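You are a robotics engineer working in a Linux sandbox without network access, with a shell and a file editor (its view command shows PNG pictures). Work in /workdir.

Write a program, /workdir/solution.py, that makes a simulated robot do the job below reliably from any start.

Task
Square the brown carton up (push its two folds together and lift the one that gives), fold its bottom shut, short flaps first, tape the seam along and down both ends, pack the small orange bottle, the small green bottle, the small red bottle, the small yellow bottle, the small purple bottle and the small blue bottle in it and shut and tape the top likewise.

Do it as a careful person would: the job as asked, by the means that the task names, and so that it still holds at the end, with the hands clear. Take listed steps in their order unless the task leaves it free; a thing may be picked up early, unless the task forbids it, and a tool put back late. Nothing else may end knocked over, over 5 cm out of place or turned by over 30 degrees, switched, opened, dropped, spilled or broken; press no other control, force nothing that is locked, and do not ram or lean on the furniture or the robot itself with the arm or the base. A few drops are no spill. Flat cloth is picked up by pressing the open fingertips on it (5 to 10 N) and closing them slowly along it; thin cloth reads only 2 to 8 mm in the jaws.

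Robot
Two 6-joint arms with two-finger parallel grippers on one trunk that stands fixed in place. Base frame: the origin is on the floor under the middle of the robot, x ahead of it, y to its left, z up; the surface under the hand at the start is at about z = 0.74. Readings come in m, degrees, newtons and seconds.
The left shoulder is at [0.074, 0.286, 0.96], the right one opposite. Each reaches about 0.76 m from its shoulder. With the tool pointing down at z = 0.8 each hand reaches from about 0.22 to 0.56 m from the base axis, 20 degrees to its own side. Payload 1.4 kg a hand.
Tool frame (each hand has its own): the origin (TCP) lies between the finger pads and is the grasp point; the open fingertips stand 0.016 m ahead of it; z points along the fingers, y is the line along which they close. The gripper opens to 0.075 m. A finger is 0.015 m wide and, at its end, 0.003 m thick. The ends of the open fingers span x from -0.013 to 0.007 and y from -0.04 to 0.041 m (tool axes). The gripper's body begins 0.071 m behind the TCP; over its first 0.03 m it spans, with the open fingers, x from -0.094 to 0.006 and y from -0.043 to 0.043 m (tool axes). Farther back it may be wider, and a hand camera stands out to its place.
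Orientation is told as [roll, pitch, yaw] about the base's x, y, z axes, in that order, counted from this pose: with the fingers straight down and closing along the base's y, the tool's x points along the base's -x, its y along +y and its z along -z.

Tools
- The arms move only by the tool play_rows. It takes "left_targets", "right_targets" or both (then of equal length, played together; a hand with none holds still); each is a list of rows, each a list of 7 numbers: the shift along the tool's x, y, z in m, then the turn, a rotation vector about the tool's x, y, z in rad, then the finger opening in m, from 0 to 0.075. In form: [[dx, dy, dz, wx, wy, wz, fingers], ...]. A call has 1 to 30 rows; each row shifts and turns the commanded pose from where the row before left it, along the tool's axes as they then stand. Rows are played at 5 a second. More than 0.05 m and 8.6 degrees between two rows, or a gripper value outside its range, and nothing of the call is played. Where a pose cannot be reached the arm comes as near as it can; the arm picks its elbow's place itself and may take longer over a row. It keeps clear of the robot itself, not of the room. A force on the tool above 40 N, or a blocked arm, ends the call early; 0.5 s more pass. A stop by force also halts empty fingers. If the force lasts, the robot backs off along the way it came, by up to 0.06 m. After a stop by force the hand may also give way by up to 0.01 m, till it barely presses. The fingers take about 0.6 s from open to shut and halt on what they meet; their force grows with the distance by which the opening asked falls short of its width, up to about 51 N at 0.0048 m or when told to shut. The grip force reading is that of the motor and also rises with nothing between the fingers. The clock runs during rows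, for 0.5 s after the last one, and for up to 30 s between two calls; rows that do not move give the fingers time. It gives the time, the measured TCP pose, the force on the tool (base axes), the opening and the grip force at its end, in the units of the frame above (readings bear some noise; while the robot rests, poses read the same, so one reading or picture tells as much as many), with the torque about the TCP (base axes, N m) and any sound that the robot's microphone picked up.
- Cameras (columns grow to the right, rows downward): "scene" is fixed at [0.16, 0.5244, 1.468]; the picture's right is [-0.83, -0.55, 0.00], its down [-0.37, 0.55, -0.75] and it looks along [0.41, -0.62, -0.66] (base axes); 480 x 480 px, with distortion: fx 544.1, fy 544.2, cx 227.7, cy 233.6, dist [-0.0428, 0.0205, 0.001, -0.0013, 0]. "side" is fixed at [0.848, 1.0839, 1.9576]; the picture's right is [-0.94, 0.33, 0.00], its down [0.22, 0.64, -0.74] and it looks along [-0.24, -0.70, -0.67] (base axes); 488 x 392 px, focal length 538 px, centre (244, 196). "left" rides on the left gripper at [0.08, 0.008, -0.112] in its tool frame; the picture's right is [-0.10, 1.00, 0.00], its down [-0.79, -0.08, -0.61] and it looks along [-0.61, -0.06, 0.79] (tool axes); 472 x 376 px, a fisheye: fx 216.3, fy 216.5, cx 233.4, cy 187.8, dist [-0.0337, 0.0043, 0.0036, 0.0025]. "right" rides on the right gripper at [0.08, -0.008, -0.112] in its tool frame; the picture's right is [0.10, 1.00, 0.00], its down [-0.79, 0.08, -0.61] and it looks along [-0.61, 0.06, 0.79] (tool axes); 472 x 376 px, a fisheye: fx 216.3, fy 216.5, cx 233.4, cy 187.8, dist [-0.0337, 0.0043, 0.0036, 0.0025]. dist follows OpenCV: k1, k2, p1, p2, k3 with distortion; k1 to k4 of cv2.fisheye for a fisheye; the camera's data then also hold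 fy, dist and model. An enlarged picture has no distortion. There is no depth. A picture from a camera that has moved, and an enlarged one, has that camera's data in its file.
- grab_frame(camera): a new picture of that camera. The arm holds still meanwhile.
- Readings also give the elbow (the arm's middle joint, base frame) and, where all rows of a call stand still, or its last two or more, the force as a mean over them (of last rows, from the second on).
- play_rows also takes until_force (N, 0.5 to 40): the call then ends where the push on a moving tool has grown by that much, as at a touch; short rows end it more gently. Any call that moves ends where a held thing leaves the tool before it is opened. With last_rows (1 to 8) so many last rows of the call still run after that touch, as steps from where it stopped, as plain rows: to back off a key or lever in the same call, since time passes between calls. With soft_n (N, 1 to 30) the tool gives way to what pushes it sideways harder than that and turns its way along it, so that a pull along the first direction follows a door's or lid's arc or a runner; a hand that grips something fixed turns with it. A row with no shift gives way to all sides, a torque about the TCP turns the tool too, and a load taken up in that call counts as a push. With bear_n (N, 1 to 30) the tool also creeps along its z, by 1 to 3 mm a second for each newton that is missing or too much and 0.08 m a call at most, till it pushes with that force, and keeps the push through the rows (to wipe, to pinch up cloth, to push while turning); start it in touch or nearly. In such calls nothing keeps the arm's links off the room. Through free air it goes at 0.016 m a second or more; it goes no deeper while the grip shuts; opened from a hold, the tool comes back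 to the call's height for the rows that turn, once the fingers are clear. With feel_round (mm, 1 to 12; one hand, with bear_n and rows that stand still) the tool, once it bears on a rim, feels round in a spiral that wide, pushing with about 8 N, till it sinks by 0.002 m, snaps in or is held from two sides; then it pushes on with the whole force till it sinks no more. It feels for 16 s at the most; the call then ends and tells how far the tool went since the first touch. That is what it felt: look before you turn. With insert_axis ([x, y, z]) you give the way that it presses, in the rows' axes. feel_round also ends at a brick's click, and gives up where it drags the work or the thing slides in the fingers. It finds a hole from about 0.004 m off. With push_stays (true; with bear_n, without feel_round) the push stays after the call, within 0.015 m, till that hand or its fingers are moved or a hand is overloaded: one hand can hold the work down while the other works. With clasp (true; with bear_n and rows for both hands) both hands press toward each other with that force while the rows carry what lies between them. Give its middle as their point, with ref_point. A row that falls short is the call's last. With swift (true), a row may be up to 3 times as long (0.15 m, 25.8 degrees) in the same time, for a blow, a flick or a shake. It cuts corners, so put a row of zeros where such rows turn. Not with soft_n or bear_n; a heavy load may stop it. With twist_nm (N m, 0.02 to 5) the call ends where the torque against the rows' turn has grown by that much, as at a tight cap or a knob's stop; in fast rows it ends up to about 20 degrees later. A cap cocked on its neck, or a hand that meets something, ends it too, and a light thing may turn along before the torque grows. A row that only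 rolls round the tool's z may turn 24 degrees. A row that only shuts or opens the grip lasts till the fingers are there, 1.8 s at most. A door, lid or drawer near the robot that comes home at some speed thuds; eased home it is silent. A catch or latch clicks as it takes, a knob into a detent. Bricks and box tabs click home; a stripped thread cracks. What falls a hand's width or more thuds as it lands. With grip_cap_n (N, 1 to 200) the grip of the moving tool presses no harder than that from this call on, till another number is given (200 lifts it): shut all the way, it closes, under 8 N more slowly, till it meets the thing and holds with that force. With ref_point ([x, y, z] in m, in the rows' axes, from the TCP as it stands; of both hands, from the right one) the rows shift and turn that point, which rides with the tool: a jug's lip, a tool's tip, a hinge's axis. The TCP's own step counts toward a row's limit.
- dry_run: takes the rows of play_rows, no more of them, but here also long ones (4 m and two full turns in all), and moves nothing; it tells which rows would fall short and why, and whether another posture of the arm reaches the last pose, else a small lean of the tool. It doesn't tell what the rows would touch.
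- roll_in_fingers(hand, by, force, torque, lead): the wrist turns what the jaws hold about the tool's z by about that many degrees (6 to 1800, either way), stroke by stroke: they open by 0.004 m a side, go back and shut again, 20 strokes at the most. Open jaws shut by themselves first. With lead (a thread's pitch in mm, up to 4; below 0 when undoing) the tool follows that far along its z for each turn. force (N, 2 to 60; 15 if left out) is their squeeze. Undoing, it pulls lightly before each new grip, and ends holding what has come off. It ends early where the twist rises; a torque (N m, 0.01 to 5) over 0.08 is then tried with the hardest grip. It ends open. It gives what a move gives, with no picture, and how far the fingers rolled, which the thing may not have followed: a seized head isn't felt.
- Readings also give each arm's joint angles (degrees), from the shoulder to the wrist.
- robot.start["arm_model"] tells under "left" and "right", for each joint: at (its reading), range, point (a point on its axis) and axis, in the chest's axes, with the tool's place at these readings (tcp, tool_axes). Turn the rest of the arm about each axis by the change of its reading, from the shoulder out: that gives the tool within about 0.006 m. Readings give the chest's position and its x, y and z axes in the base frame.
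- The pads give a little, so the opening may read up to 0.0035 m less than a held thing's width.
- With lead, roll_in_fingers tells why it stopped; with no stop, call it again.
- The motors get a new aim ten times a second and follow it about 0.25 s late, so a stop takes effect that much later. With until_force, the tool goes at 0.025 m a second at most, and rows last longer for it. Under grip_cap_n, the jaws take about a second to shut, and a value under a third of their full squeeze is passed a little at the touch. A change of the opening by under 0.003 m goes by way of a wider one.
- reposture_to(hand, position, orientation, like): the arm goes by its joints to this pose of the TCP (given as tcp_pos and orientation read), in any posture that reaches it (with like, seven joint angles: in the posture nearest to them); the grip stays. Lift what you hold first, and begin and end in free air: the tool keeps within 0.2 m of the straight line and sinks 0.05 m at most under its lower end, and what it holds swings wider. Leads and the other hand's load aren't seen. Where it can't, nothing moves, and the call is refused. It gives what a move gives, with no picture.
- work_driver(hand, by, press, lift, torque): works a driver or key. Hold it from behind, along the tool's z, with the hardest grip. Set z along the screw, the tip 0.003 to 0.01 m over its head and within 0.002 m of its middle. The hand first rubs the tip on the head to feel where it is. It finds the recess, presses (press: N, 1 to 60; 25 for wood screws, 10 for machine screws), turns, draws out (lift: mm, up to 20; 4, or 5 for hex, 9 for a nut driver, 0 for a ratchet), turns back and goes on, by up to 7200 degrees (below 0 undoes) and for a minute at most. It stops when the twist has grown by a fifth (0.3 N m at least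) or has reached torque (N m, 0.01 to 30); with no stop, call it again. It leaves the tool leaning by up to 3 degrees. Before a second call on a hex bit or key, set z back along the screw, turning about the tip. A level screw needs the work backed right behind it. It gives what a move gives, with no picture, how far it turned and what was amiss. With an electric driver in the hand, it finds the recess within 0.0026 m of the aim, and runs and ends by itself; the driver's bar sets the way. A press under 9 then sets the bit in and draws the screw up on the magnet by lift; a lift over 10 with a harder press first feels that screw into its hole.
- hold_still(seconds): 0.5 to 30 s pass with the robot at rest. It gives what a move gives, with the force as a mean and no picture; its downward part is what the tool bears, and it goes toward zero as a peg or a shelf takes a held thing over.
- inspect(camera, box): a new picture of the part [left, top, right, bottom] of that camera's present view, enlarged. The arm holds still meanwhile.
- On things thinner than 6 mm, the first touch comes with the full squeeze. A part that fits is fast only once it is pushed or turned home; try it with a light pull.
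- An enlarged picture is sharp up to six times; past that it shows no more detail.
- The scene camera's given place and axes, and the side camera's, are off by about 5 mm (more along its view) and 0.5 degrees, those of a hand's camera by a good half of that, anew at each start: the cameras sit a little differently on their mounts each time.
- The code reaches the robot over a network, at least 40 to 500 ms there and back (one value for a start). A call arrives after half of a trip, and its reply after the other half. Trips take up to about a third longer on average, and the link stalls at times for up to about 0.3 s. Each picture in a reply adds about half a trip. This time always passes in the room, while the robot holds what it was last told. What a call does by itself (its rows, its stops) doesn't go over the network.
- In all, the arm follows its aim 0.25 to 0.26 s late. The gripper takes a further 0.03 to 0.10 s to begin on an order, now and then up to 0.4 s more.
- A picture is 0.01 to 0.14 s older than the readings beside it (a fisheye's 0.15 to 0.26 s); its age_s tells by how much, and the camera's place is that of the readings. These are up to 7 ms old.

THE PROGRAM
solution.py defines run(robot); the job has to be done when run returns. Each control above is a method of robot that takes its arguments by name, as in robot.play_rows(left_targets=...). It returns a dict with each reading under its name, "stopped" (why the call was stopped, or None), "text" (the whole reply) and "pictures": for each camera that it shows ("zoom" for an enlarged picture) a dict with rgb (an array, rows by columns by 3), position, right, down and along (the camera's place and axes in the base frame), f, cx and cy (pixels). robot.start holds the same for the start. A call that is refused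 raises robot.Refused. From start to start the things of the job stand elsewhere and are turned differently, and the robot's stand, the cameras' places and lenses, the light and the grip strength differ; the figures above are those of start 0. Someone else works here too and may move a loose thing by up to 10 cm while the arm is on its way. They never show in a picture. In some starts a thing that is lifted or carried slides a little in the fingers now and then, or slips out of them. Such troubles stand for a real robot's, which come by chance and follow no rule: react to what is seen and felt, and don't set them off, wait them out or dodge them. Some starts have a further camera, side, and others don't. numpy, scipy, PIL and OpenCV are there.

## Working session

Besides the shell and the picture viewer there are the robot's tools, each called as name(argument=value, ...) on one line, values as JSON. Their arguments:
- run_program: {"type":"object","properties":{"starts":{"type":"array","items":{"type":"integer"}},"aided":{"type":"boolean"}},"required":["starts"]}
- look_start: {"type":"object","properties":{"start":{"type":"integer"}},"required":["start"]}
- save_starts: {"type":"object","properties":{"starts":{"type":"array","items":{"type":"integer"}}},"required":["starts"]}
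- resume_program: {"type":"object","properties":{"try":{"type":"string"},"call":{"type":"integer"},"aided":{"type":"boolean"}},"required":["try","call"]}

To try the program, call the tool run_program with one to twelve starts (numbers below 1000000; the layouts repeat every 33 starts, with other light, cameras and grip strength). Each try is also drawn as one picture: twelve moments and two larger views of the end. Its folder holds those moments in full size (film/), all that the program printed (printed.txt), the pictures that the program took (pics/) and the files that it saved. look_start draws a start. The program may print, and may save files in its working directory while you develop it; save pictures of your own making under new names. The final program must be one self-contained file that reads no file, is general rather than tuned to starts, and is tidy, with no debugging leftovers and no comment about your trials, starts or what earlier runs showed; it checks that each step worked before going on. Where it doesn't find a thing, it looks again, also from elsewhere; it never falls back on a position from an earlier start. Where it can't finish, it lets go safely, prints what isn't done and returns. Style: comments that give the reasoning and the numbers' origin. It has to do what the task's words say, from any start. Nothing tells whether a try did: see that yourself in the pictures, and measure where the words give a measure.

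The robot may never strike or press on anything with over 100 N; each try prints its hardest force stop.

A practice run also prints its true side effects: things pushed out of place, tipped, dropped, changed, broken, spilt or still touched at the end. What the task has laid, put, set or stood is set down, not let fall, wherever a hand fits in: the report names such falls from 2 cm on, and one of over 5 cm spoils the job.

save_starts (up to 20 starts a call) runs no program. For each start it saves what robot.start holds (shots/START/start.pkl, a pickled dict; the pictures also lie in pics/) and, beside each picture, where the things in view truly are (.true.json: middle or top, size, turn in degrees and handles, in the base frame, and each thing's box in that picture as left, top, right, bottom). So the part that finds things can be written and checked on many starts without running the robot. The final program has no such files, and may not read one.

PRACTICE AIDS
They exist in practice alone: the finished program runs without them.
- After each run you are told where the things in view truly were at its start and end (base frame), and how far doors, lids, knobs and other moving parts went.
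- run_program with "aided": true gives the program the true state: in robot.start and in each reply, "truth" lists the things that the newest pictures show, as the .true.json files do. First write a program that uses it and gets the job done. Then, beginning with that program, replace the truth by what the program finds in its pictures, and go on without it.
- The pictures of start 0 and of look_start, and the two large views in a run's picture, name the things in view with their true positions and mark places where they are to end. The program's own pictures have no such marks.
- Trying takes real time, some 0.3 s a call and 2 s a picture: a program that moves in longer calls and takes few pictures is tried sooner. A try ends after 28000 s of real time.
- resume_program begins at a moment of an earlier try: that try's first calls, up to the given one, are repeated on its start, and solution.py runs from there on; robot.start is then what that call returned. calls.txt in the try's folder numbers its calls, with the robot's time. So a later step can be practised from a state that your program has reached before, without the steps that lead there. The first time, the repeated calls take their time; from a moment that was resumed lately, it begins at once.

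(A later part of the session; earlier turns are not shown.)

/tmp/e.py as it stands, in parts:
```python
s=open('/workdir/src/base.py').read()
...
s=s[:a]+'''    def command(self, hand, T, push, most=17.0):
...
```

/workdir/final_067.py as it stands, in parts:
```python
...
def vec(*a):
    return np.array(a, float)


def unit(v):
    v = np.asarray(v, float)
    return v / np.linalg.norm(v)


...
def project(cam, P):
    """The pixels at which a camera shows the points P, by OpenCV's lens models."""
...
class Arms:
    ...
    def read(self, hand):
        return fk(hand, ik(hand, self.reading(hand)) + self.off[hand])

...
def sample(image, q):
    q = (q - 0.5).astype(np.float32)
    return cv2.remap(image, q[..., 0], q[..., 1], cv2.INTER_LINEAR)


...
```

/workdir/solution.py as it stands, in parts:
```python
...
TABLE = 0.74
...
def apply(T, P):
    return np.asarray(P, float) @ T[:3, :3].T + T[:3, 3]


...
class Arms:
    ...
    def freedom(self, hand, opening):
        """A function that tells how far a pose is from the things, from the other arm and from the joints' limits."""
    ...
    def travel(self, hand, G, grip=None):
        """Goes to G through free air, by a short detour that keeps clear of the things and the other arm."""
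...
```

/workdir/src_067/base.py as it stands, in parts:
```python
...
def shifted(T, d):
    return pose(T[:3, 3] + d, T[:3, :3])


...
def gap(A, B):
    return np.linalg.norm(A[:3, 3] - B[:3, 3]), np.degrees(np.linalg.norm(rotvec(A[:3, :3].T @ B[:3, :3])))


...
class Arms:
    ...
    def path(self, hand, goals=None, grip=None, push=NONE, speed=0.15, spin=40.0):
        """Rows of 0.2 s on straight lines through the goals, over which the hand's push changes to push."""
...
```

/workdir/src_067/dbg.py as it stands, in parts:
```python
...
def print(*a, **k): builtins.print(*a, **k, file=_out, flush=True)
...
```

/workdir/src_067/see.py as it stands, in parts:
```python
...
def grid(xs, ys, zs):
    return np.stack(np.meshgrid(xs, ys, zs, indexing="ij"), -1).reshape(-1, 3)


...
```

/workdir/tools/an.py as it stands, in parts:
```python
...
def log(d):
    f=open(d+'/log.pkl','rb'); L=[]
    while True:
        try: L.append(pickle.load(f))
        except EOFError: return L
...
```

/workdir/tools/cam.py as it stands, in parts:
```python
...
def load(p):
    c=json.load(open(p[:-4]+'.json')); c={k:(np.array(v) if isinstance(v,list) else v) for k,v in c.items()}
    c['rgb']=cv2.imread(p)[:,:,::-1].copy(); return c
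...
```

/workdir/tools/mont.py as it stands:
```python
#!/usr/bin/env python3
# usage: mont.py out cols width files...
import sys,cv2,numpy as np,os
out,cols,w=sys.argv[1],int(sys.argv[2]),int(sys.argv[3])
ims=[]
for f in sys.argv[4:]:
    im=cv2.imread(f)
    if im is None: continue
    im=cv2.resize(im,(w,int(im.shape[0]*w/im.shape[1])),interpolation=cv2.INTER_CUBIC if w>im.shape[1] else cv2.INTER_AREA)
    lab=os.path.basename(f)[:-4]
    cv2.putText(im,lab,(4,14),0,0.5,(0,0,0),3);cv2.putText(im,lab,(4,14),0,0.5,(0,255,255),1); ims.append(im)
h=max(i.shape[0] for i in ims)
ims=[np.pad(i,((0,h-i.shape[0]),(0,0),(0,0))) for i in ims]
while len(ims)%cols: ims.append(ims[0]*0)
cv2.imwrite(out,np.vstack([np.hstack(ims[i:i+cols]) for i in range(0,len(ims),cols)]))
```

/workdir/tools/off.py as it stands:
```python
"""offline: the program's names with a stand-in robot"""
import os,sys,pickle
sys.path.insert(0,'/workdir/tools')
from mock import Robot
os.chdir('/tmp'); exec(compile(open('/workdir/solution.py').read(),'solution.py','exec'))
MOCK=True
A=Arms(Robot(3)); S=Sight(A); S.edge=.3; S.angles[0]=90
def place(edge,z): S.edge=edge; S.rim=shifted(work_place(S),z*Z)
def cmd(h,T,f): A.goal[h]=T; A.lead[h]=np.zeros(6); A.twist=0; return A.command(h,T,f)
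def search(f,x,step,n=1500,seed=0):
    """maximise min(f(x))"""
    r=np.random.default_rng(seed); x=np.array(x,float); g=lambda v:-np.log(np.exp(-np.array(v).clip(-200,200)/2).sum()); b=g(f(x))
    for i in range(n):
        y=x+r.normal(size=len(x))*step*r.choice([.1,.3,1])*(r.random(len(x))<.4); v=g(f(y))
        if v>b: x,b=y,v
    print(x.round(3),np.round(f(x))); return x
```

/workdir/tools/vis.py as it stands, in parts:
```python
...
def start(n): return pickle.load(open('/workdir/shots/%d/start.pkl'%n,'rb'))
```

View /workdir/runs/068_start2100/film.png

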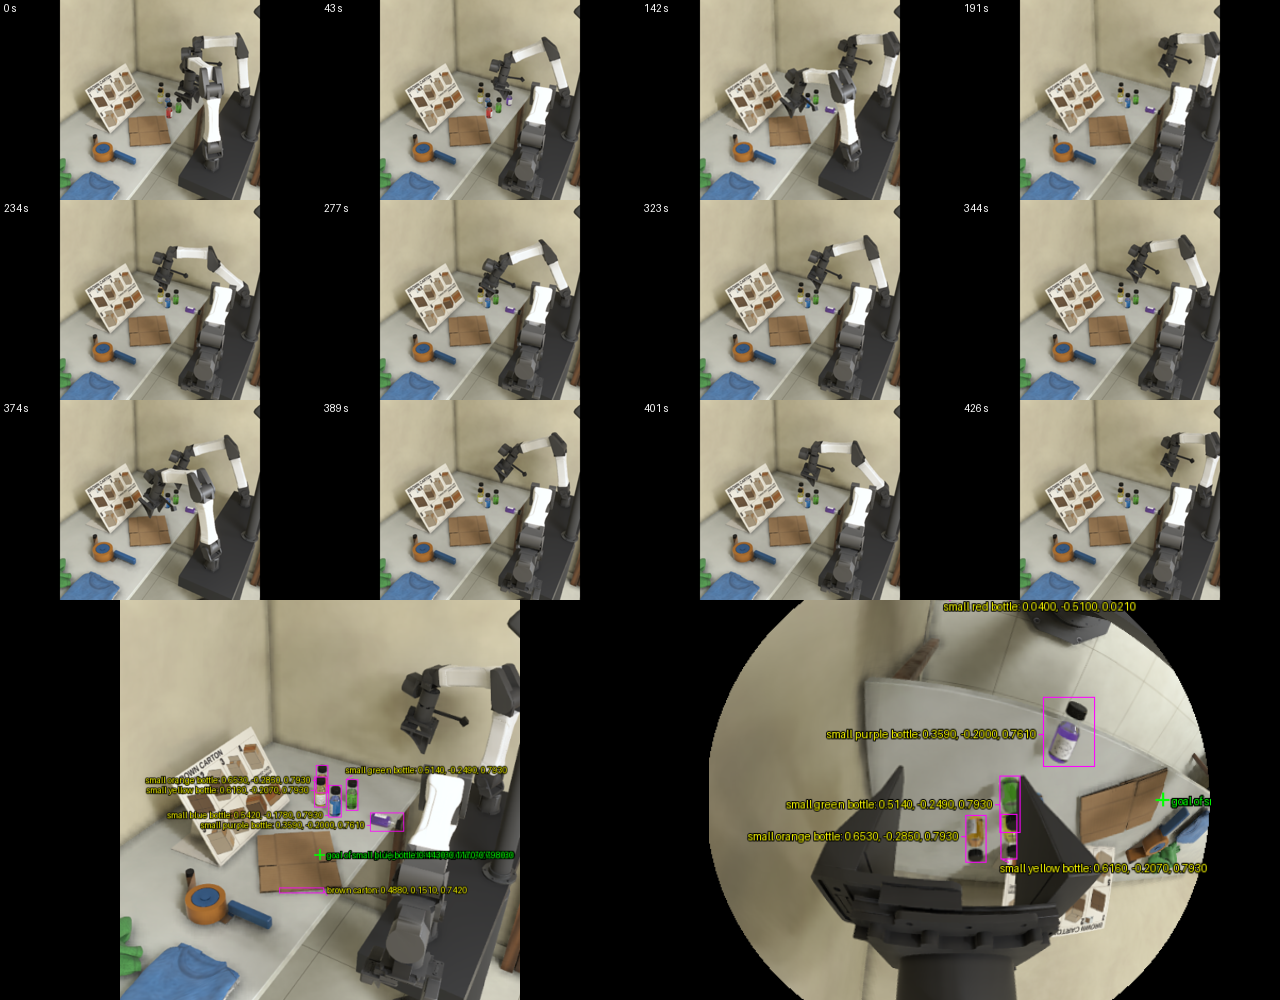

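```bash
cd /workdir; cat > tools/seams <<'E'
#!/usr/bin/env python3
# seams run out start... : the hands' pictures of both ends, from every tape check of these tries
import sys,glob,os
from PIL import Image,ImageDraw,ImageEnhance
run,out=int(sys.argv[1]),sys.argv[2]; rows=[]
for st in sys.argv[3:]:
    P=sorted(glob.glob('/workdir/runs/%03d_start%s/pics/*.png'%(run,st)),key=lambda p:int(os.path.basename(p).split('_')[0]))
    N=[os.path.basename(p)[:-4].split('_') for p in P]; row=[]
    for i in range(len(P)-4):
        if [n[1] for n in N[i:i+5]]==['scene','right','scene','left','right'] and int(N[i+2][0])-int(N[i][0])==2 and int(N[i+3][0])-int(N[i+2][0])>1: row+=[(st,P[i+3]),(st,P[i+4])]
    rows+=row
w,h,c=330,290,4
M=Image.new('RGB',(w*c,h*((len(rows)+c-1)//c)))
for k,(st,p) in enumerate(rows):
    im=ImageEnhance.Brightness(Image.open(p).convert('RGB').crop((136,14,336,190)).resize((w,h),Image.LANCZOS)).enhance(1.5); ImageDraw.Draw(im).text((3,3),st+' '+os.path.basename(p),fill=(255,255,0)); M.paste(im,(w*(k%c),h*(k//c)))
M.save('/workdir/v/%s.png'%out)
E
chmod +x tools/seams; tools/seams 68 s1 2101 2102 2103 2104; tools/seams 68 s2 2105 2106 2108 2109; tools/seams 68 s3 2110 2111 2107
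```

```text
(no output)
```

View /workdir/v/s1.png

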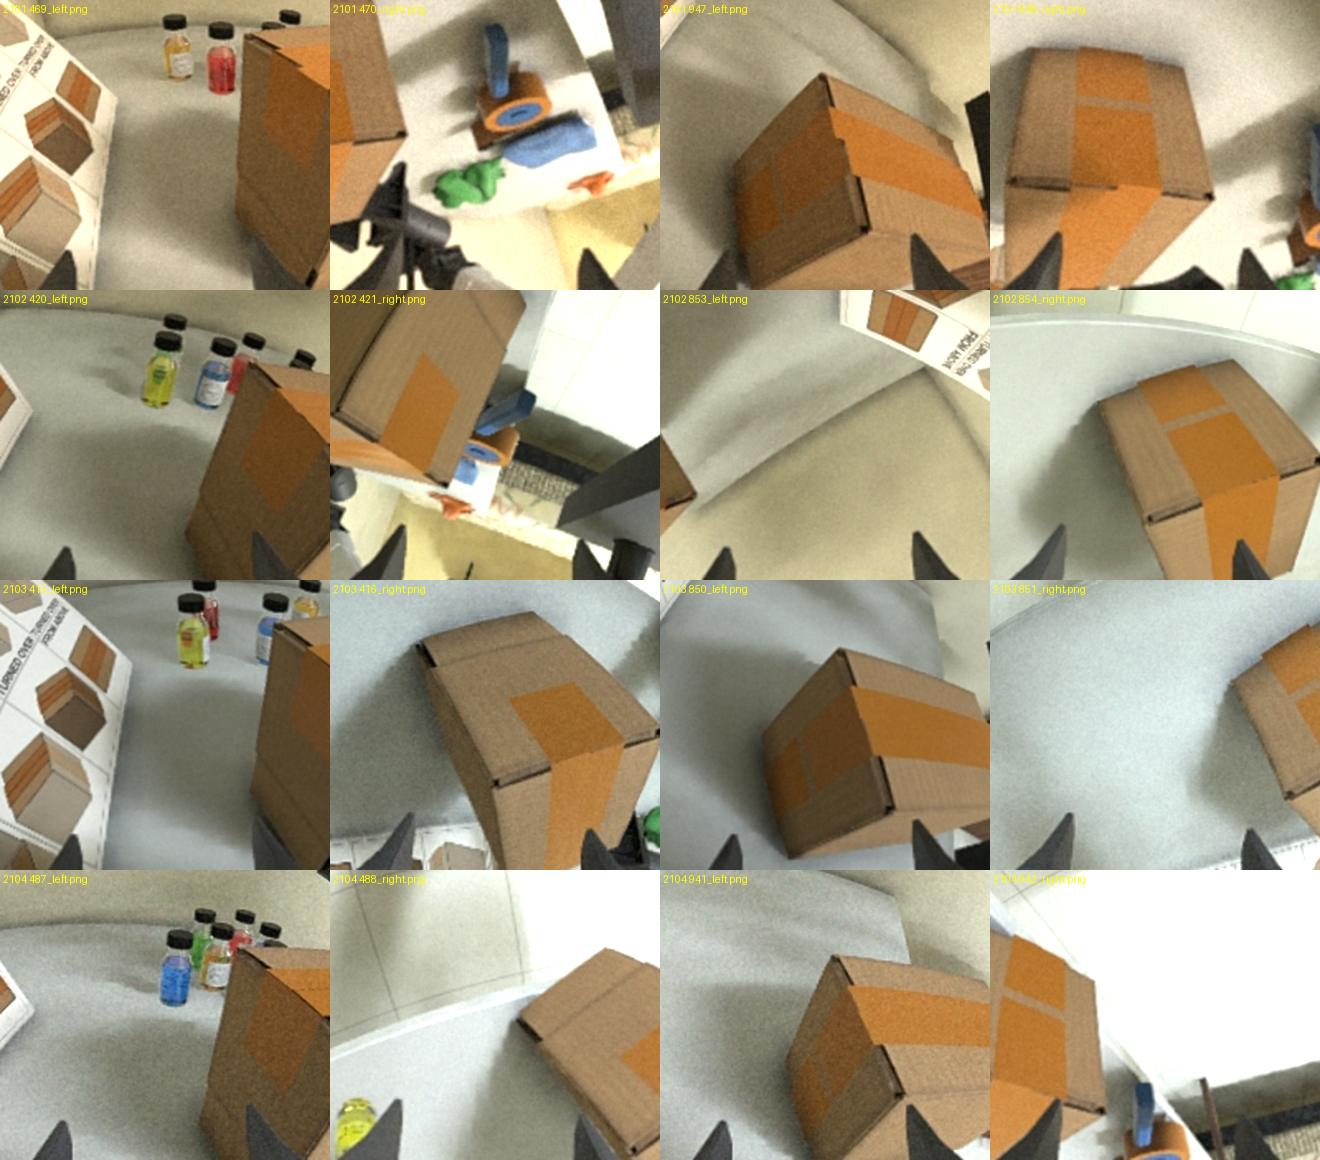

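```bash
cd /workdir; cat > tools/seams <<'E'
#!/usr/bin/env python3
# seams run out start... : per try the bottom seam, the top seam and both ends, from the tape checks' pictures
import sys,glob,os
argv=sys.argv; os.chdir('/workdir/tools'); sys.path.insert(0,'.')
exec(open('/workdir/final_067.py').read()); from cam import load
from PIL import Image,ImageDraw
no,out=int(argv[1]),argv[2]; rows=[]
for st in argv[3:]:
    P=sorted(glob.glob('/workdir/runs/%03d_start%s/pics/*.png'%(no,st)),key=lambda p:int(os.path.basename(p).split('_')[0]))
    N=[os.path.basename(p)[:-4].split('_') for p in P]
    I=[i for i in range(len(P)-4) if [n[1] for n in N[i:i+5]]==['scene','right','scene','left','right'] and int(N[i+2][0])-int(N[i][0])==2 and int(N[i+3][0])-int(N[i+2][0])>1]
    print(st,[N[i][0] for i in I])
    b=I[int(np.argmax(np.diff(I)))]; t=I[-1]
    rows+=[(st+' bottom',P[b+2]),(st+' top',P[t+2]),(st+' far',P[t+3]),(st+' near',P[t+4])]
w,h,c=300,250,4
M=Image.new('RGB',(w*c,h*((len(rows)+c-1)//c)))
for k,(st,p) in enumerate(rows):
    cam=load(p); d=vec(.425,.015,.83)-cam['position']; a=unit(d); r=unit(np.cross(a,Z)); dn=np.cross(a,r); s=.15
    u,v=np.meshgrid(np.linspace(-s,s,w),np.linspace(-s*h/w,s*h/w,h))
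    im=sample(cam['rgb'],project(cam,cam['position']+d+u[...,None]*r+v[...,None]*dn)); im=Image.fromarray(np.uint8(255*(im/255)**.75))
    ImageDraw.Draw(im).text((3,3),st+' '+os.path.basename(p),fill=(255,0,0)); M.paste(im,(w*(k%c),h*(k//c)))
M.save('/workdir/v/%s.png'%out)
E
tools/seams 68 s1 2101 2102 2103 2104 2105 2106; tools/seams 68 s2 2107 2108 2109 2110 2111
```

```text
2101 ['464', '942']
2102 ['415', '847']
2103 ['410', '845']
2104 ['481', '936']
2105 ['421', '954']
2106 ['403', '819']
2107 ['440', '887', '930', '1026']
2108 ['425', '855']
2109 ['519', '972']
2110 ['489', '907']
2111 ['452', '876']
```

View /workdir/v/s1.png

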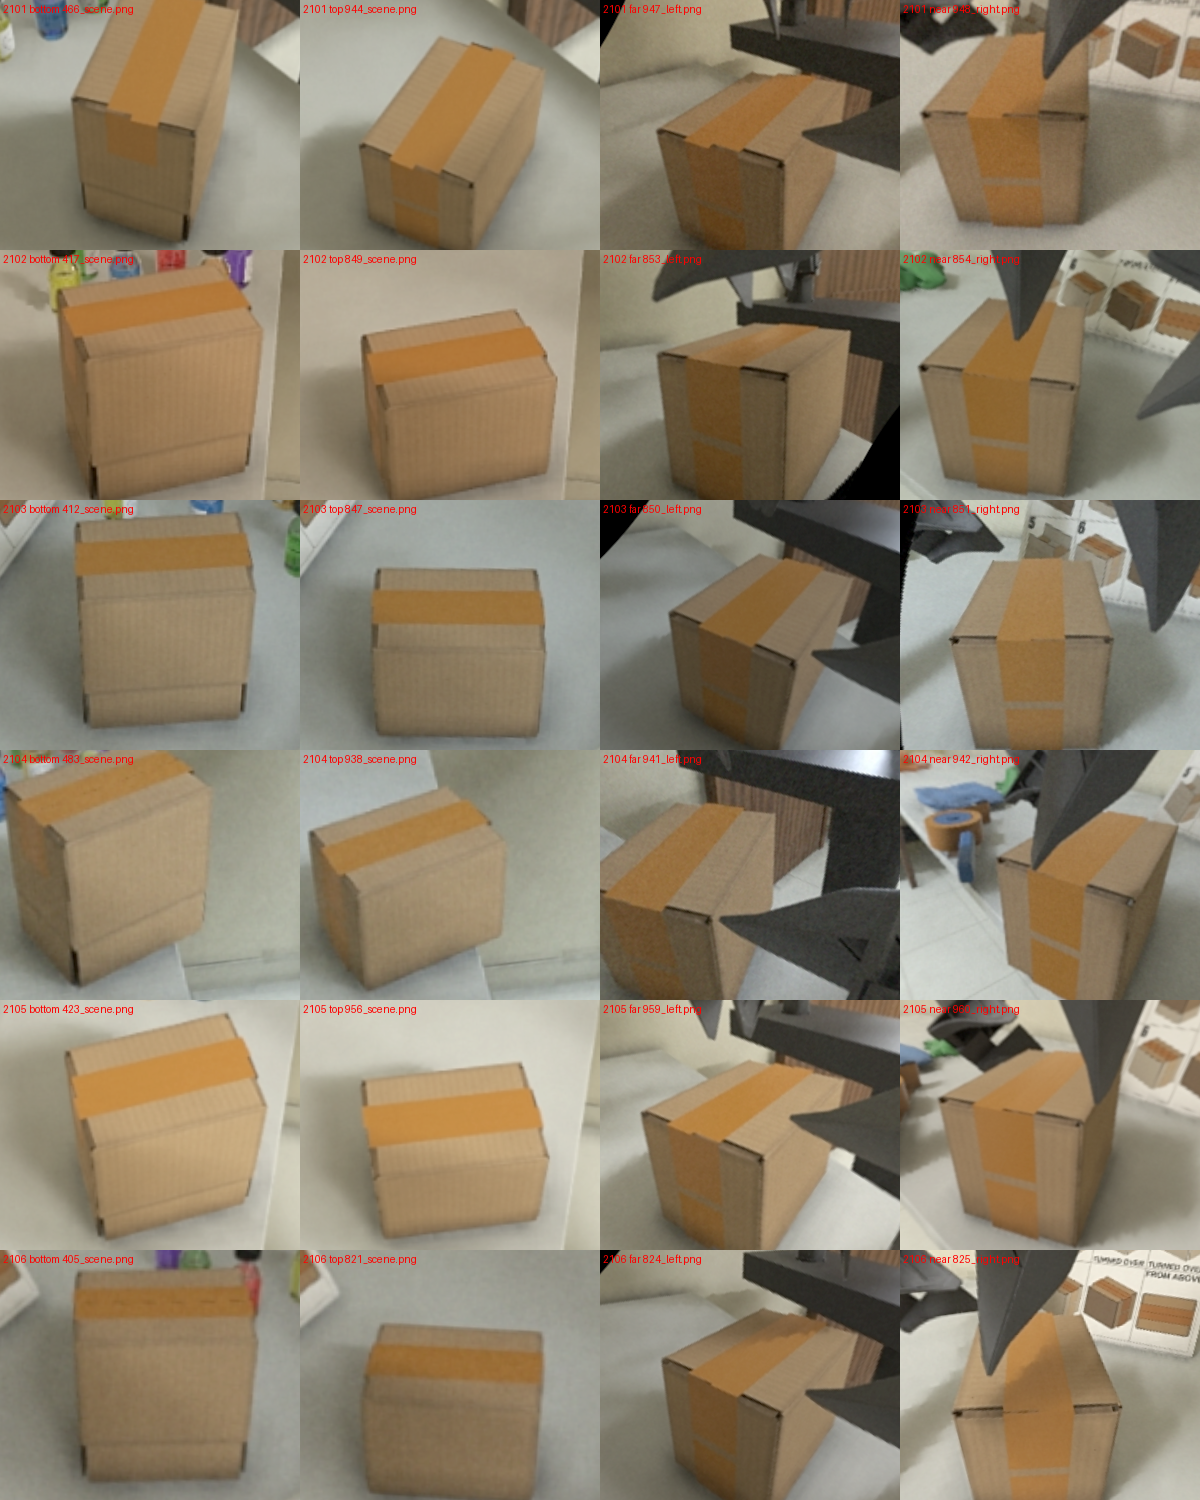

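View /workdir/v/s2.png

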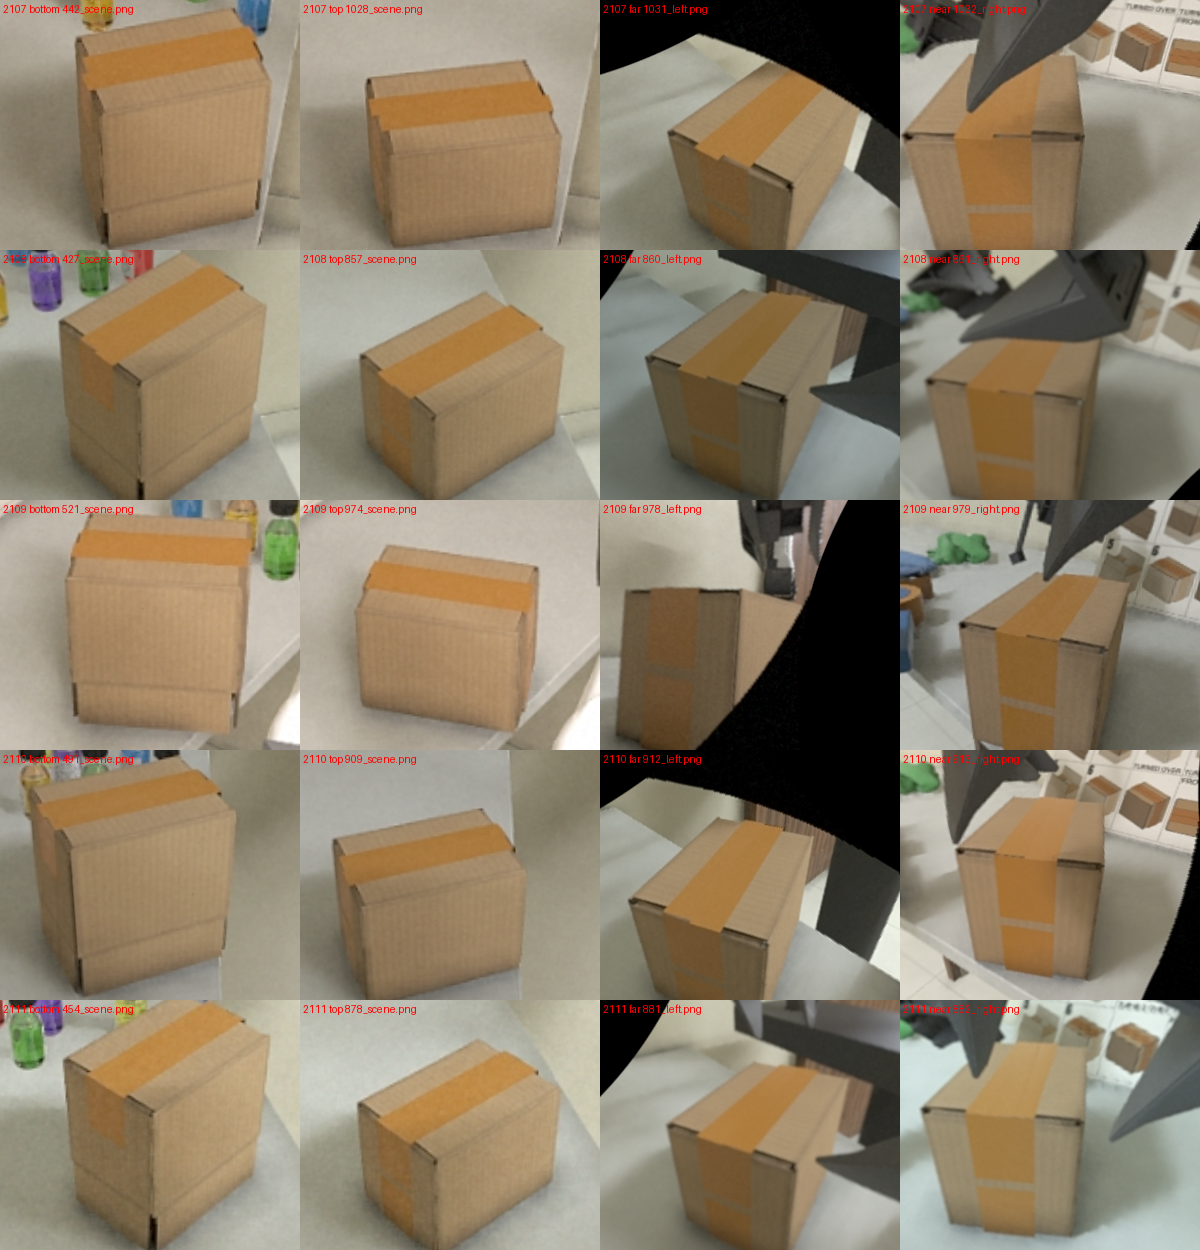

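```bash
cd /workdir; ls runs/068_start2100/pics | grep png | head -50 | tr '\n' ' '; echo; sed -n 24,95p runs/068_start2100/calls.txt | awk '{printf "%s:%s:%s ", $1,$2,substr($4,1,4)}'; echo; for s in 2101 2110 2104; do ls runs/068_start$s/pics | grep 'zoom.png' | tr '\n' ' '; echo; done; for s in 2101 2110; do ls runs/068_start$s/pics | grep 'scene.png' | tail -9 | tr '\n' ' '; echo; done
```

```text
000_left.png 000_right.png 000_scene.png 000_side.png 001_scene.png 002_left.png 007_left.png 008_right.png 012_right.png 013_scene.png 015_right.png 016_scene.png 017_scene.png 018_right.png 021_scene.png 022_left.png 023_right.png 024_left.png 027_right.png 028_scene.png 030_right.png 033_right.png 035_right.png 036_scene.png 038_right.png 041_right.png 059_scene.png 063_scene.png 064_left.png 065_right.png 066_left.png 069_right.png 071_right.png 073_right.png 074_scene.png 076_right.png 079_right.png 098_scene.png 102_scene.png 103_left.png 104_right.png 105_left.png 108_right.png 109_scene.png 111_right.png 112_scene.png 114_right.png 115_scene.png 117_right.png 118_scene.png 
24:35.9:grab 25:38.4:play 26:38.5:grab 27:40.9:play 28:41.0:grab 29:42.4:play 30:42.5:grab 31:42.7:grab 32:45.2:play 33:45.3:grab 34:48.6:play 35:48.7:grab 36:50.8:play 37:51.7:play 38:53.5:play 39:54.3:play 40:55.9:play 41:62.9:play 42:63.7:play 43:65.5:play 44:67.3:play 45:68.2:repo 46:70.2:play 47:71.1:repo 48:75.6:play 49:75.7:grab 50:83.0:play 51:86.5:play 52:86.5:grab 53:86.7:grab 54:86.9:grab 55:87.3:grab 56:94.5:play 57:94.6:grab 58:97.5:play 59:97.6:grab 60:99.0:play 61:99.1:grab 62:99.3:grab 63:102.7:play 64:102.8:grab 65:106.6:play 66:106.7:grab 67:109.4:play 68:110.2:play 69:111.0:play 70:112.8:play 71:113.6:play 72:115.0:play 73:116.6:play 74:122.6:play 75:123.4:play 76:125.3:play 77:127.2:play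 78:128.0:repo 79:130.1:play 80:130.9:repo 81:134.4:play 82:134.5:grab 83:141.8:play 84:145.1:play 85:145.2:grab 86:145.4:grab 87:145.6:grab 88:146.0:grab 89:153.2:play 90:153.3:grab 91:153.6:grab 92:156.4:play 93:156.5:grab 94:156.7:grab 95:159.5:play 



695_scene.png 704_scene.png 718_scene.png 722_scene.png 725_scene.png 735_scene.png 875_scene.png 942_scene.png 944_scene.png 
678_scene.png 689_scene.png 704_scene.png 708_scene.png 711_scene.png 720_scene.png 847_scene.png 907_scene.png 909_scene.png 
```

```bash
cd /workdir/runs; python3 ../tools/mont.py /workdir/v/a.png 4 380 068_start2100/pics/{036_scene,041_right,059_scene,079_right,098_scene,104_right}.png $(ls 068_start2101/pics/72[2-6]_right.png | head -1) $(ls 068_start2110/pics/7{08,09,10,11,12}_right.png 2>/dev/null| head -1)
```

```text
(no output)
```

View /workdir/v/a.png

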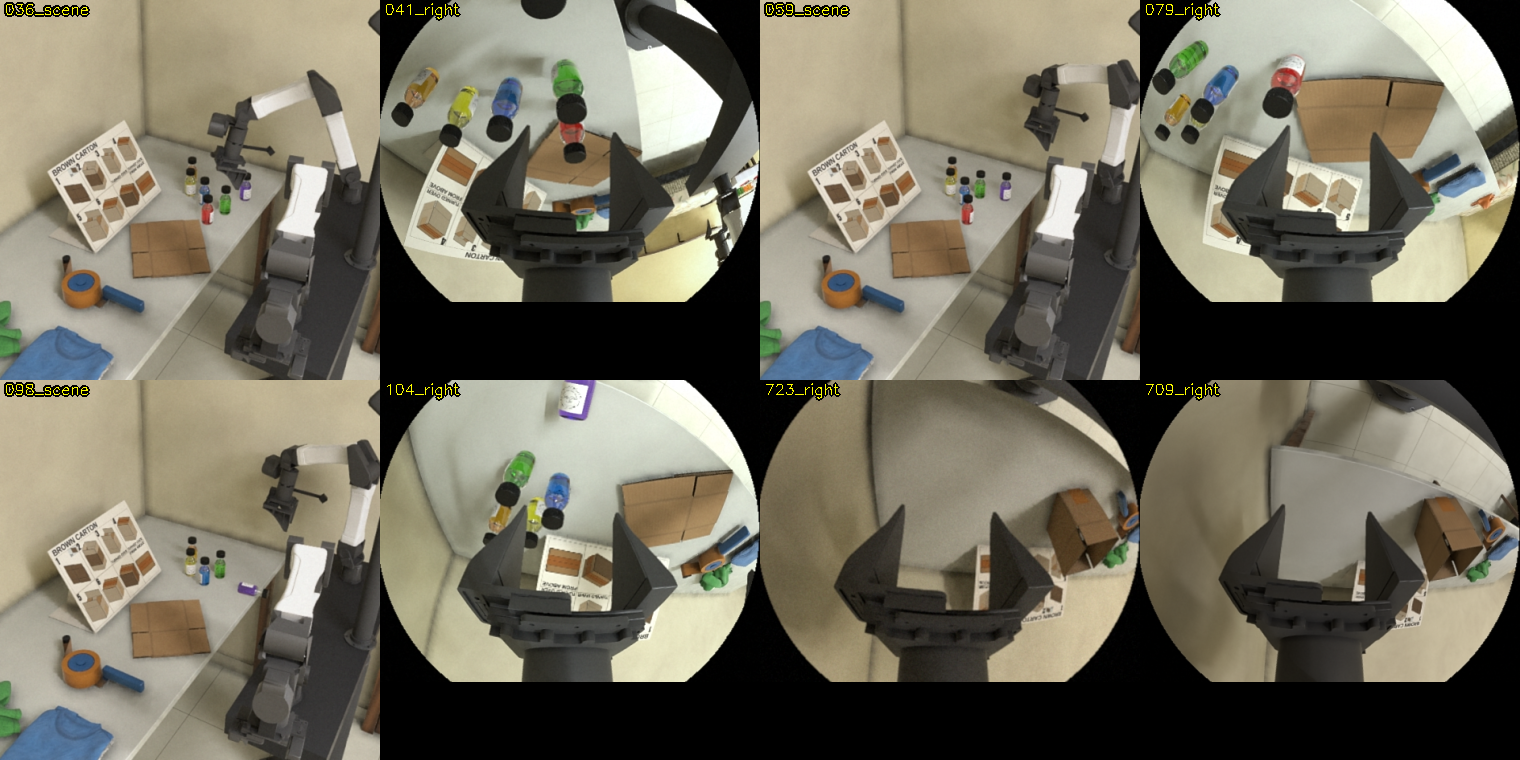

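```bash
cd /workdir/runs; python3 ../tools/mont.py /workdir/v/a.png 2 560 068_start2101/pics/719_right.png 068_start2110/pics/705_right.png; cd ../tools; cat > carries.py <<'E'
exec(open('redo.py').read())
import pickle
out=[]
for d in sorted(glob.glob('/workdir/runs/06[456]_start*')):
    LL=log(d); k=0
    for i,l in enumerate(LL[:-3]):
        # first call with a held bottle = the lift; the travel follows
        if len(l['arms']['held']['right'])==3 and len(LL[i-1]['arms']['held']['right'])==0:
            j=i
            while LL[j]['name']!='play_rows': j+=1
            m=j+1
            while m<len(LL)-1 and LL[m]['name']!='play_rows': m+=1
            e=m
            while e<len(LL)-1 and len(LL[e]['arms']['held']['right']): e+=1
            slip=[(x['n'],x['reply']['right_tcp_pos']) for x in LL[i:e] if 'left the tool' in (x['reply'].get('stopped') or '')]
            out.append(dict(d=d.split('/')[-1],n=LL[j]['n'],arms=LL[j]['arms'],sight=LL[j]['sight'],G=LL[m]['arms']['goal']['right'],slip=slip))
pickle.dump(out,open('/tmp/carries.pkl','wb')); print(len(out), sum(c['G'][2,3]<.95 for c in out))
for c in out:
    if c['slip']: print(c['d'],c['n'],'edge %.2f'%c['sight']['edge'],c['arms']['goal']['right'][:3,3].round(2),c['G'][:3,3].round(2),c['slip'][0])
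E
python3 - < carries.py
```

```text
328 143
064_start2030 512 edge 0.35 [ 0.39 -0.27  0.87] [ 0.4  -0.    1.06] (513, [0.4081, -0.2506, 0.9506])
064_start2047 56 edge 0.23 [ 0.24 -0.18  0.87] [ 0.31 -0.34  0.87] (57, [0.2468, -0.178, 0.883])
065_start2025 509 edge 0.23 [ 0.4  -0.27  0.87] [ 0.39 -0.02  1.06] (510, [0.4483, -0.2316, 0.9987])
065_start2067 539 edge 0.35 [ 0.47 -0.27  0.87] [ 0.44 -0.04  1.05] (540, [0.5452, -0.1245, 1.0961])
065_start2067 623 edge 0.35 [ 0.53 -0.29  0.87] [ 0.4  -0.    1.06] (624, [0.5471, -0.2673, 0.8806])
065_start2067 658 edge 0.35 [ 0.53 -0.29  0.87] [ 0.4  -0.01  1.06] (659, [0.4611, -0.0506, 1.0788])
065_start2067 789 edge 0.35 [ 0.47 -0.34  0.87] [ 0.43 -0.05  1.05] (790, [0.5186, -0.2506, 1.0064])
066_start2048 567 edge 0.25 [ 0.3  -0.29  0.88] [0.4  0.01 1.06] (568, [0.304, -0.2924, 0.8862])
066_start2075 33 edge 0.30 [ 0.35 -0.18  0.87] [ 0.45 -0.26  0.87] (34, [0.4283, -0.2418, 1.0006])
066_start2075 141 edge 0.30 [ 0.58 -0.2   0.87] [ 0.58 -0.2   0.88] (141, [0.5855, -0.1961, 0.8769])
066_start2075 172 edge 0.30 [ 0.59 -0.2   0.87] [ 0.57 -0.23  0.87] (175, [0.5604, -0.2274, 0.8441])
066_start2075 697 edge 0.30 [ 0.42 -0.32  0.87] [ 0.4  -0.02  1.06] (698, [0.4155, -0.3186, 0.8798])
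066_start2075 732 edge 0.30 [ 0.42 -0.32  0.87] [ 0.39 -0.03  1.06] (733, [0.4436, -0.3185, 1.045])
066_start3008 32 edge 0.34 [ 0.64 -0.32  0.87] [ 0.58 -0.33  0.87] (33, [0.5827, -0.329, 0.8757])
066_start3008 62 edge 0.34 [ 0.63 -0.16  0.87] [ 0.58 -0.23  0.87] (63, [0.5815, -0.2177, 0.876])
066_start3008 130 edge 0.34 [0.68 0.02 0.86] [ 0.56 -0.42  0.87] (132, [0.5659, -0.4201, 0.8811])
```

View /workdir/v/a.png

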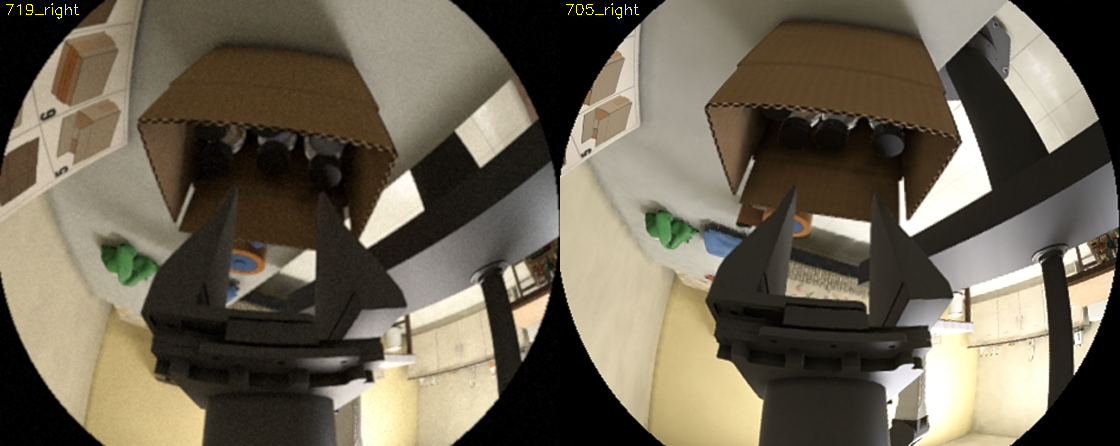

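```bash
cd /workdir; cp final_067.py solution.py; cat tools/off.py | head -20; cd tools; cat > /tmp/c1.py <<'E'
exec(open('redo.py').read())
import pickle,time,sys
C=pickle.load(open('/tmp/carries.pkl','rb'))
got={}
def play(paths,twist=17): got['p']=paths
A.play=play; A.learn=lambda h:None
R=[]
for c in C[int(sys.argv[1])::int(sys.argv[2])]:
    vars(A).update(c['arms']); vars(S).update(c['sight']); A.stale=set()
    t=time.time(); A.travel('right',c['G']); t=time.time()-t
    P=np.array([apply(T,A.held['right'][1,:3]) for T in [A.goal['right']]+[r[0] for r in got['p']['right']]])
    free=A.freedom('right',0); F=np.array([free(r[0]) for r in got['p']['right']])
    R.append((c['G'][2,3]>.95,P[:,2].max()-TABLE-.045,P[:,0].min()-S.edge,min(P[0,0],P[-1,0])-S.edge,len(P),t,F[:,0].min(),np.linalg.norm(np.diff(P[:,:2],axis=0),axis=1).max()*5))
pickle.dump(R,open('/tmp/R%s.pkl'%sys.argv[1],'wb'))
E
cat > /tmp/c2.py <<'E'
import pickle,numpy as np
R=np.array(pickle.load(open('/tmp/R0.pkl','rb'))+pickle.load(open('/tmp/R1.pkl','rb')))
for k in (0,1):
    r=R[R[:,0]==k]; print('stow' if k else 'aside',len(r))
    for j,n in enumerate(('height','edge','ends edge','rows','time','room','speed')): print('  ',n,np.percentile(r[:,j+1],(0,5,25,50,75,95,100)).round(3))
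E
(python3 - 0 4 < /tmp/c1.py & python3 - 1 4 < /tmp/c1.py; wait); python3 /tmp/c2.py
```

```text
"""offline: the program's names with a stand-in robot"""
import os,sys,pickle
sys.path.insert(0,'/workdir/tools')
from mock import Robot
os.chdir('/tmp'); exec(compile(open('/workdir/solution.py').read(),'solution.py','exec'))
MOCK=True
A=Arms(Robot(3)); S=Sight(A); S.edge=.3; S.angles[0]=90
def place(edge,z): S.edge=edge; S.rim=shifted(work_place(S),z*Z)
def cmd(h,T,f): A.goal[h]=T; A.lead[h]=np.zeros(6); A.twist=0; return A.command(h,T,f)
def search(f,x,step,n=1500,seed=0):
    """maximise min(f(x))"""
    r=np.random.default_rng(seed); x=np.array(x,float); g=lambda v:-np.log(np.exp(-np.array(v).clip(-200,200)/2).sum()); b=g(f(x))
    for i in range(n):
        y=x+r.normal(size=len(x))*step*r.choice([.1,.3,1])*(r.random(len(x))<.4); v=g(f(y))
        if v>b: x,b=y,v
    print(x.round(3),np.round(f(x))); return x
aside 73
   height [0.025 0.049 0.081 0.155 0.177 0.187 0.217]
   edge [-0.002  0.035  0.074  0.14   0.21   0.277  0.32 ]
   ends edge [0.031 0.045 0.092 0.155 0.225 0.316 0.32 ]
   rows [ 2.   5.   7.  15.  20.  24.8 27. ]
   time [0.333 0.352 0.373 0.468 0.626 1.194 2.392]
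   room [-0.001  0.022  0.025  0.028  0.033  0.064  0.093]
   speed [0.024 0.037 0.101 0.13  0.179 0.215 0.306]
stow 91
   height [0.211 0.211 0.211 0.216 0.236 0.32  0.459]
   edge [-0.014  0.031  0.072  0.099  0.139  0.17   0.208]
   ends edge [-0.014  0.039  0.072  0.104  0.143  0.178  0.208]
   rows [12. 16. 18. 20. 23. 28. 33.]
   time [0.363 0.374 0.404 0.504 0.647 1.133 2.496]
   room [0.018 0.023 0.025 0.026 0.03  0.036 0.038]
   speed [0.131 0.149 0.168 0.174 0.183 0.226 0.245]
```

```bash
cd /workdir/tools; cat > /tmp/c3.py <<'E'
exec(open('redo.py').read())
import pickle,time,sys
C=[c for c in pickle.load(open('/tmp/carries.pkl','rb')) if c['G'][2,3]<.95]
R=[]
for c in C[int(sys.argv[1])::2]:
    vars(A).update(c['arms']); vars(S).update(c['sight'])
    T,G,free=A.goal['right'],c['G'],A.freedom('right',0); ends=[(E,free(E)-.003) for E in (T,G)]
    if gap(T,G)[1]>70: continue
    def lack(U): return max((np.min([f + 0.25 * gap(U, E)[0] for E, f in ends], axis=0).clip(max=0.025) - free(U)).max(), S.edge+.03-U[0,3])
    best=1; t=time.time()
    for d in sorted(grid(np.arange(-.15,.151,.025),np.arange(-.15,.151,.025),0.005),key=np.linalg.norm):
        via=shifted(blend(T,G,.5),d); w=0
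        for U in (blend(via,b,s) for s in np.arange(10)/10 for b in (T,G)):
            w=max(w,lack(U))
            if w>best: break
        best=min(best,w)
        if best<.003: break
    R.append((best,time.time()-t,gap(T,G)[0],free(G)[0]))
pickle.dump(R,open('/tmp/R%s.pkl'%sys.argv[1],'wb'))
E
(python3 - 0 < /tmp/c3.py & python3 - 1 < /tmp/c3.py; wait); python3 - <<'E'
import pickle,numpy as np
R=np.array(pickle.load(open('/tmp/R0.pkl','rb'))+pickle.load(open('/tmp/R1.pkl','rb')))
print(len(R),[(k,(R[:,0]<k/1000).mean().round(2)) for k in (3,5,7,10,15)],R[:,1].max(),np.percentile(R[:,2],(5,50,95)).round(2),np.percentile(R[:,3],(5,50,95)).round(3))
E
```

```text
136 [(3, np.float64(0.54)), (5, np.float64(0.61)), (7, np.float64(0.63)), (10, np.float64(0.68)), (15, np.float64(0.74))] 2.228911876678467 [0.03 0.13 0.35] [0.024 0.032 0.067]
```

```bash
cd /workdir/runs; grep -n repost 068_start2104/calls.txt | awk '{printf "%s(%s) ", $1,$2}'; echo; python3 - <<'E'
import glob,os
for st in (2104,):
    d='/workdir/runs/068_start%d'%st
    P=sorted([p for p in glob.glob(d+'/pics/*.png') if '/000_' not in p],key=lambda p:int(os.path.basename(p).split('_')[0]))
    C=[l.split() for l in open(d+'/calls.txt') if l[0].isdigit()]
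    G=[c for c in C if c[3]=='grab_frame']
    print(' '.join('%s=%s'%(c[0],os.path.basename(p)[:5]) for c,p in zip(G,P) if int(c[0])<300))
E
```

```text
3:3(1.7) 7:7(10.1) 34:34(53.0) 36:36(56.3) 615:615(1106.3) 617:617(1109.6) 912:912(1591.1) 914:914(1597.0) 
1=001_s 2=002_l 5=006_l 6=007_r 9=010_r 10=011_s 12=013_r 13=014_s 14=015_s 15=016_r 17=019_s 18=020_l 19=021_r 20=022_l 22=025_r 23=026_s 25=028_r 38=046_s 41=050_s 42=051_l 43=052_r 44=053_l 46=056_r 48=058_r 61=075_r 63=077_r 76=093_r 78=096_r 90=110_r 92=113_r 111=135_r 115=140_l 116=141_r 127=153_s 128=154_l 129=155_r 134=160_l 135=161_r 158=187_l 159=188_r 162=192_s 163=193_r 173=204_s 174=205_l 190=223_s 191=224_l 197=230_s 198=231_r 200=233_l 210=244_l 213=247_s 214=248_r 215=249_s 216=250_r 218=252_s 219=253_l 228=262_r 229=263_s 233=267_r 235=269_r 237=271_r 240=274_l 248=282_l 251=286_l 254=289_l 257=292_l 263=298_l 274=310_l 277=313_l 280=316_l 283=319_r 290=326_r 293=330_r 296=333_r
```

```bash
cd /workdir/runs; sed -n '890,941p' 068_start2104/calls.txt | awk '{printf "%s:%s:%s ", $1,$2,substr($4,1,4)}'; echo; F=$(ls 068_start2104/pics/9[4-9]*.png); echo $F | sed 's/068_start2104.pics.//g'; python3 ../tools/mont.py /workdir/v/a.png 4 380 $(echo $F | cut -d' ' -f3-10)
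```

```text
890:1548.5:grab 891:1548.9:grab 892:1549.6:grab 893:1555.9:play 894:1560.6:play 895:1560.8:grab 896:1561.3:grab 897:1566.5:play 898:1566.8:grab 899:1569.3:play 900:1570.3:play 901:1572.3:play 902:1573.3:play 903:1575.1:play 904:1579.4:play 905:1580.4:play 906:1582.8:play 907:1583.7:play 908:1584.9:play 909:1585.9:play 910:1588.0:play 911:1590.1:play 912:1591.1:repo 913:1596.0:play 914:1597.0:repo 915:1601.3:play 916:1601.5:grab 917:1608.0:play 918:1611.6:play 919:1611.9:grab 920:1612.3:grab 921:1612.8:grab 922:1613.5:grab 923:1619.6:play 924:1619.9:grab 925:1624.8:play 926:1625.1:grab 927:1627.6:play 928:1629.6:play 929:1630.6:play 930:1631.6:play 931:1632.6:play 932:1633.6:play 933:1635.4:play 934:1637.5:play 935:1639.8:play 936:1640.8:play 937:1642.3:play 938:1645.1:play 939:1645.4:grab 940:1650.8:play 941:1654.5:play 
941_left.png 942_right.png 944_left.png 962_scene.png 965_scene.png 966_left.png 967_right.png 968_left.png 970_right.png 972_left.png 985_left.png
```

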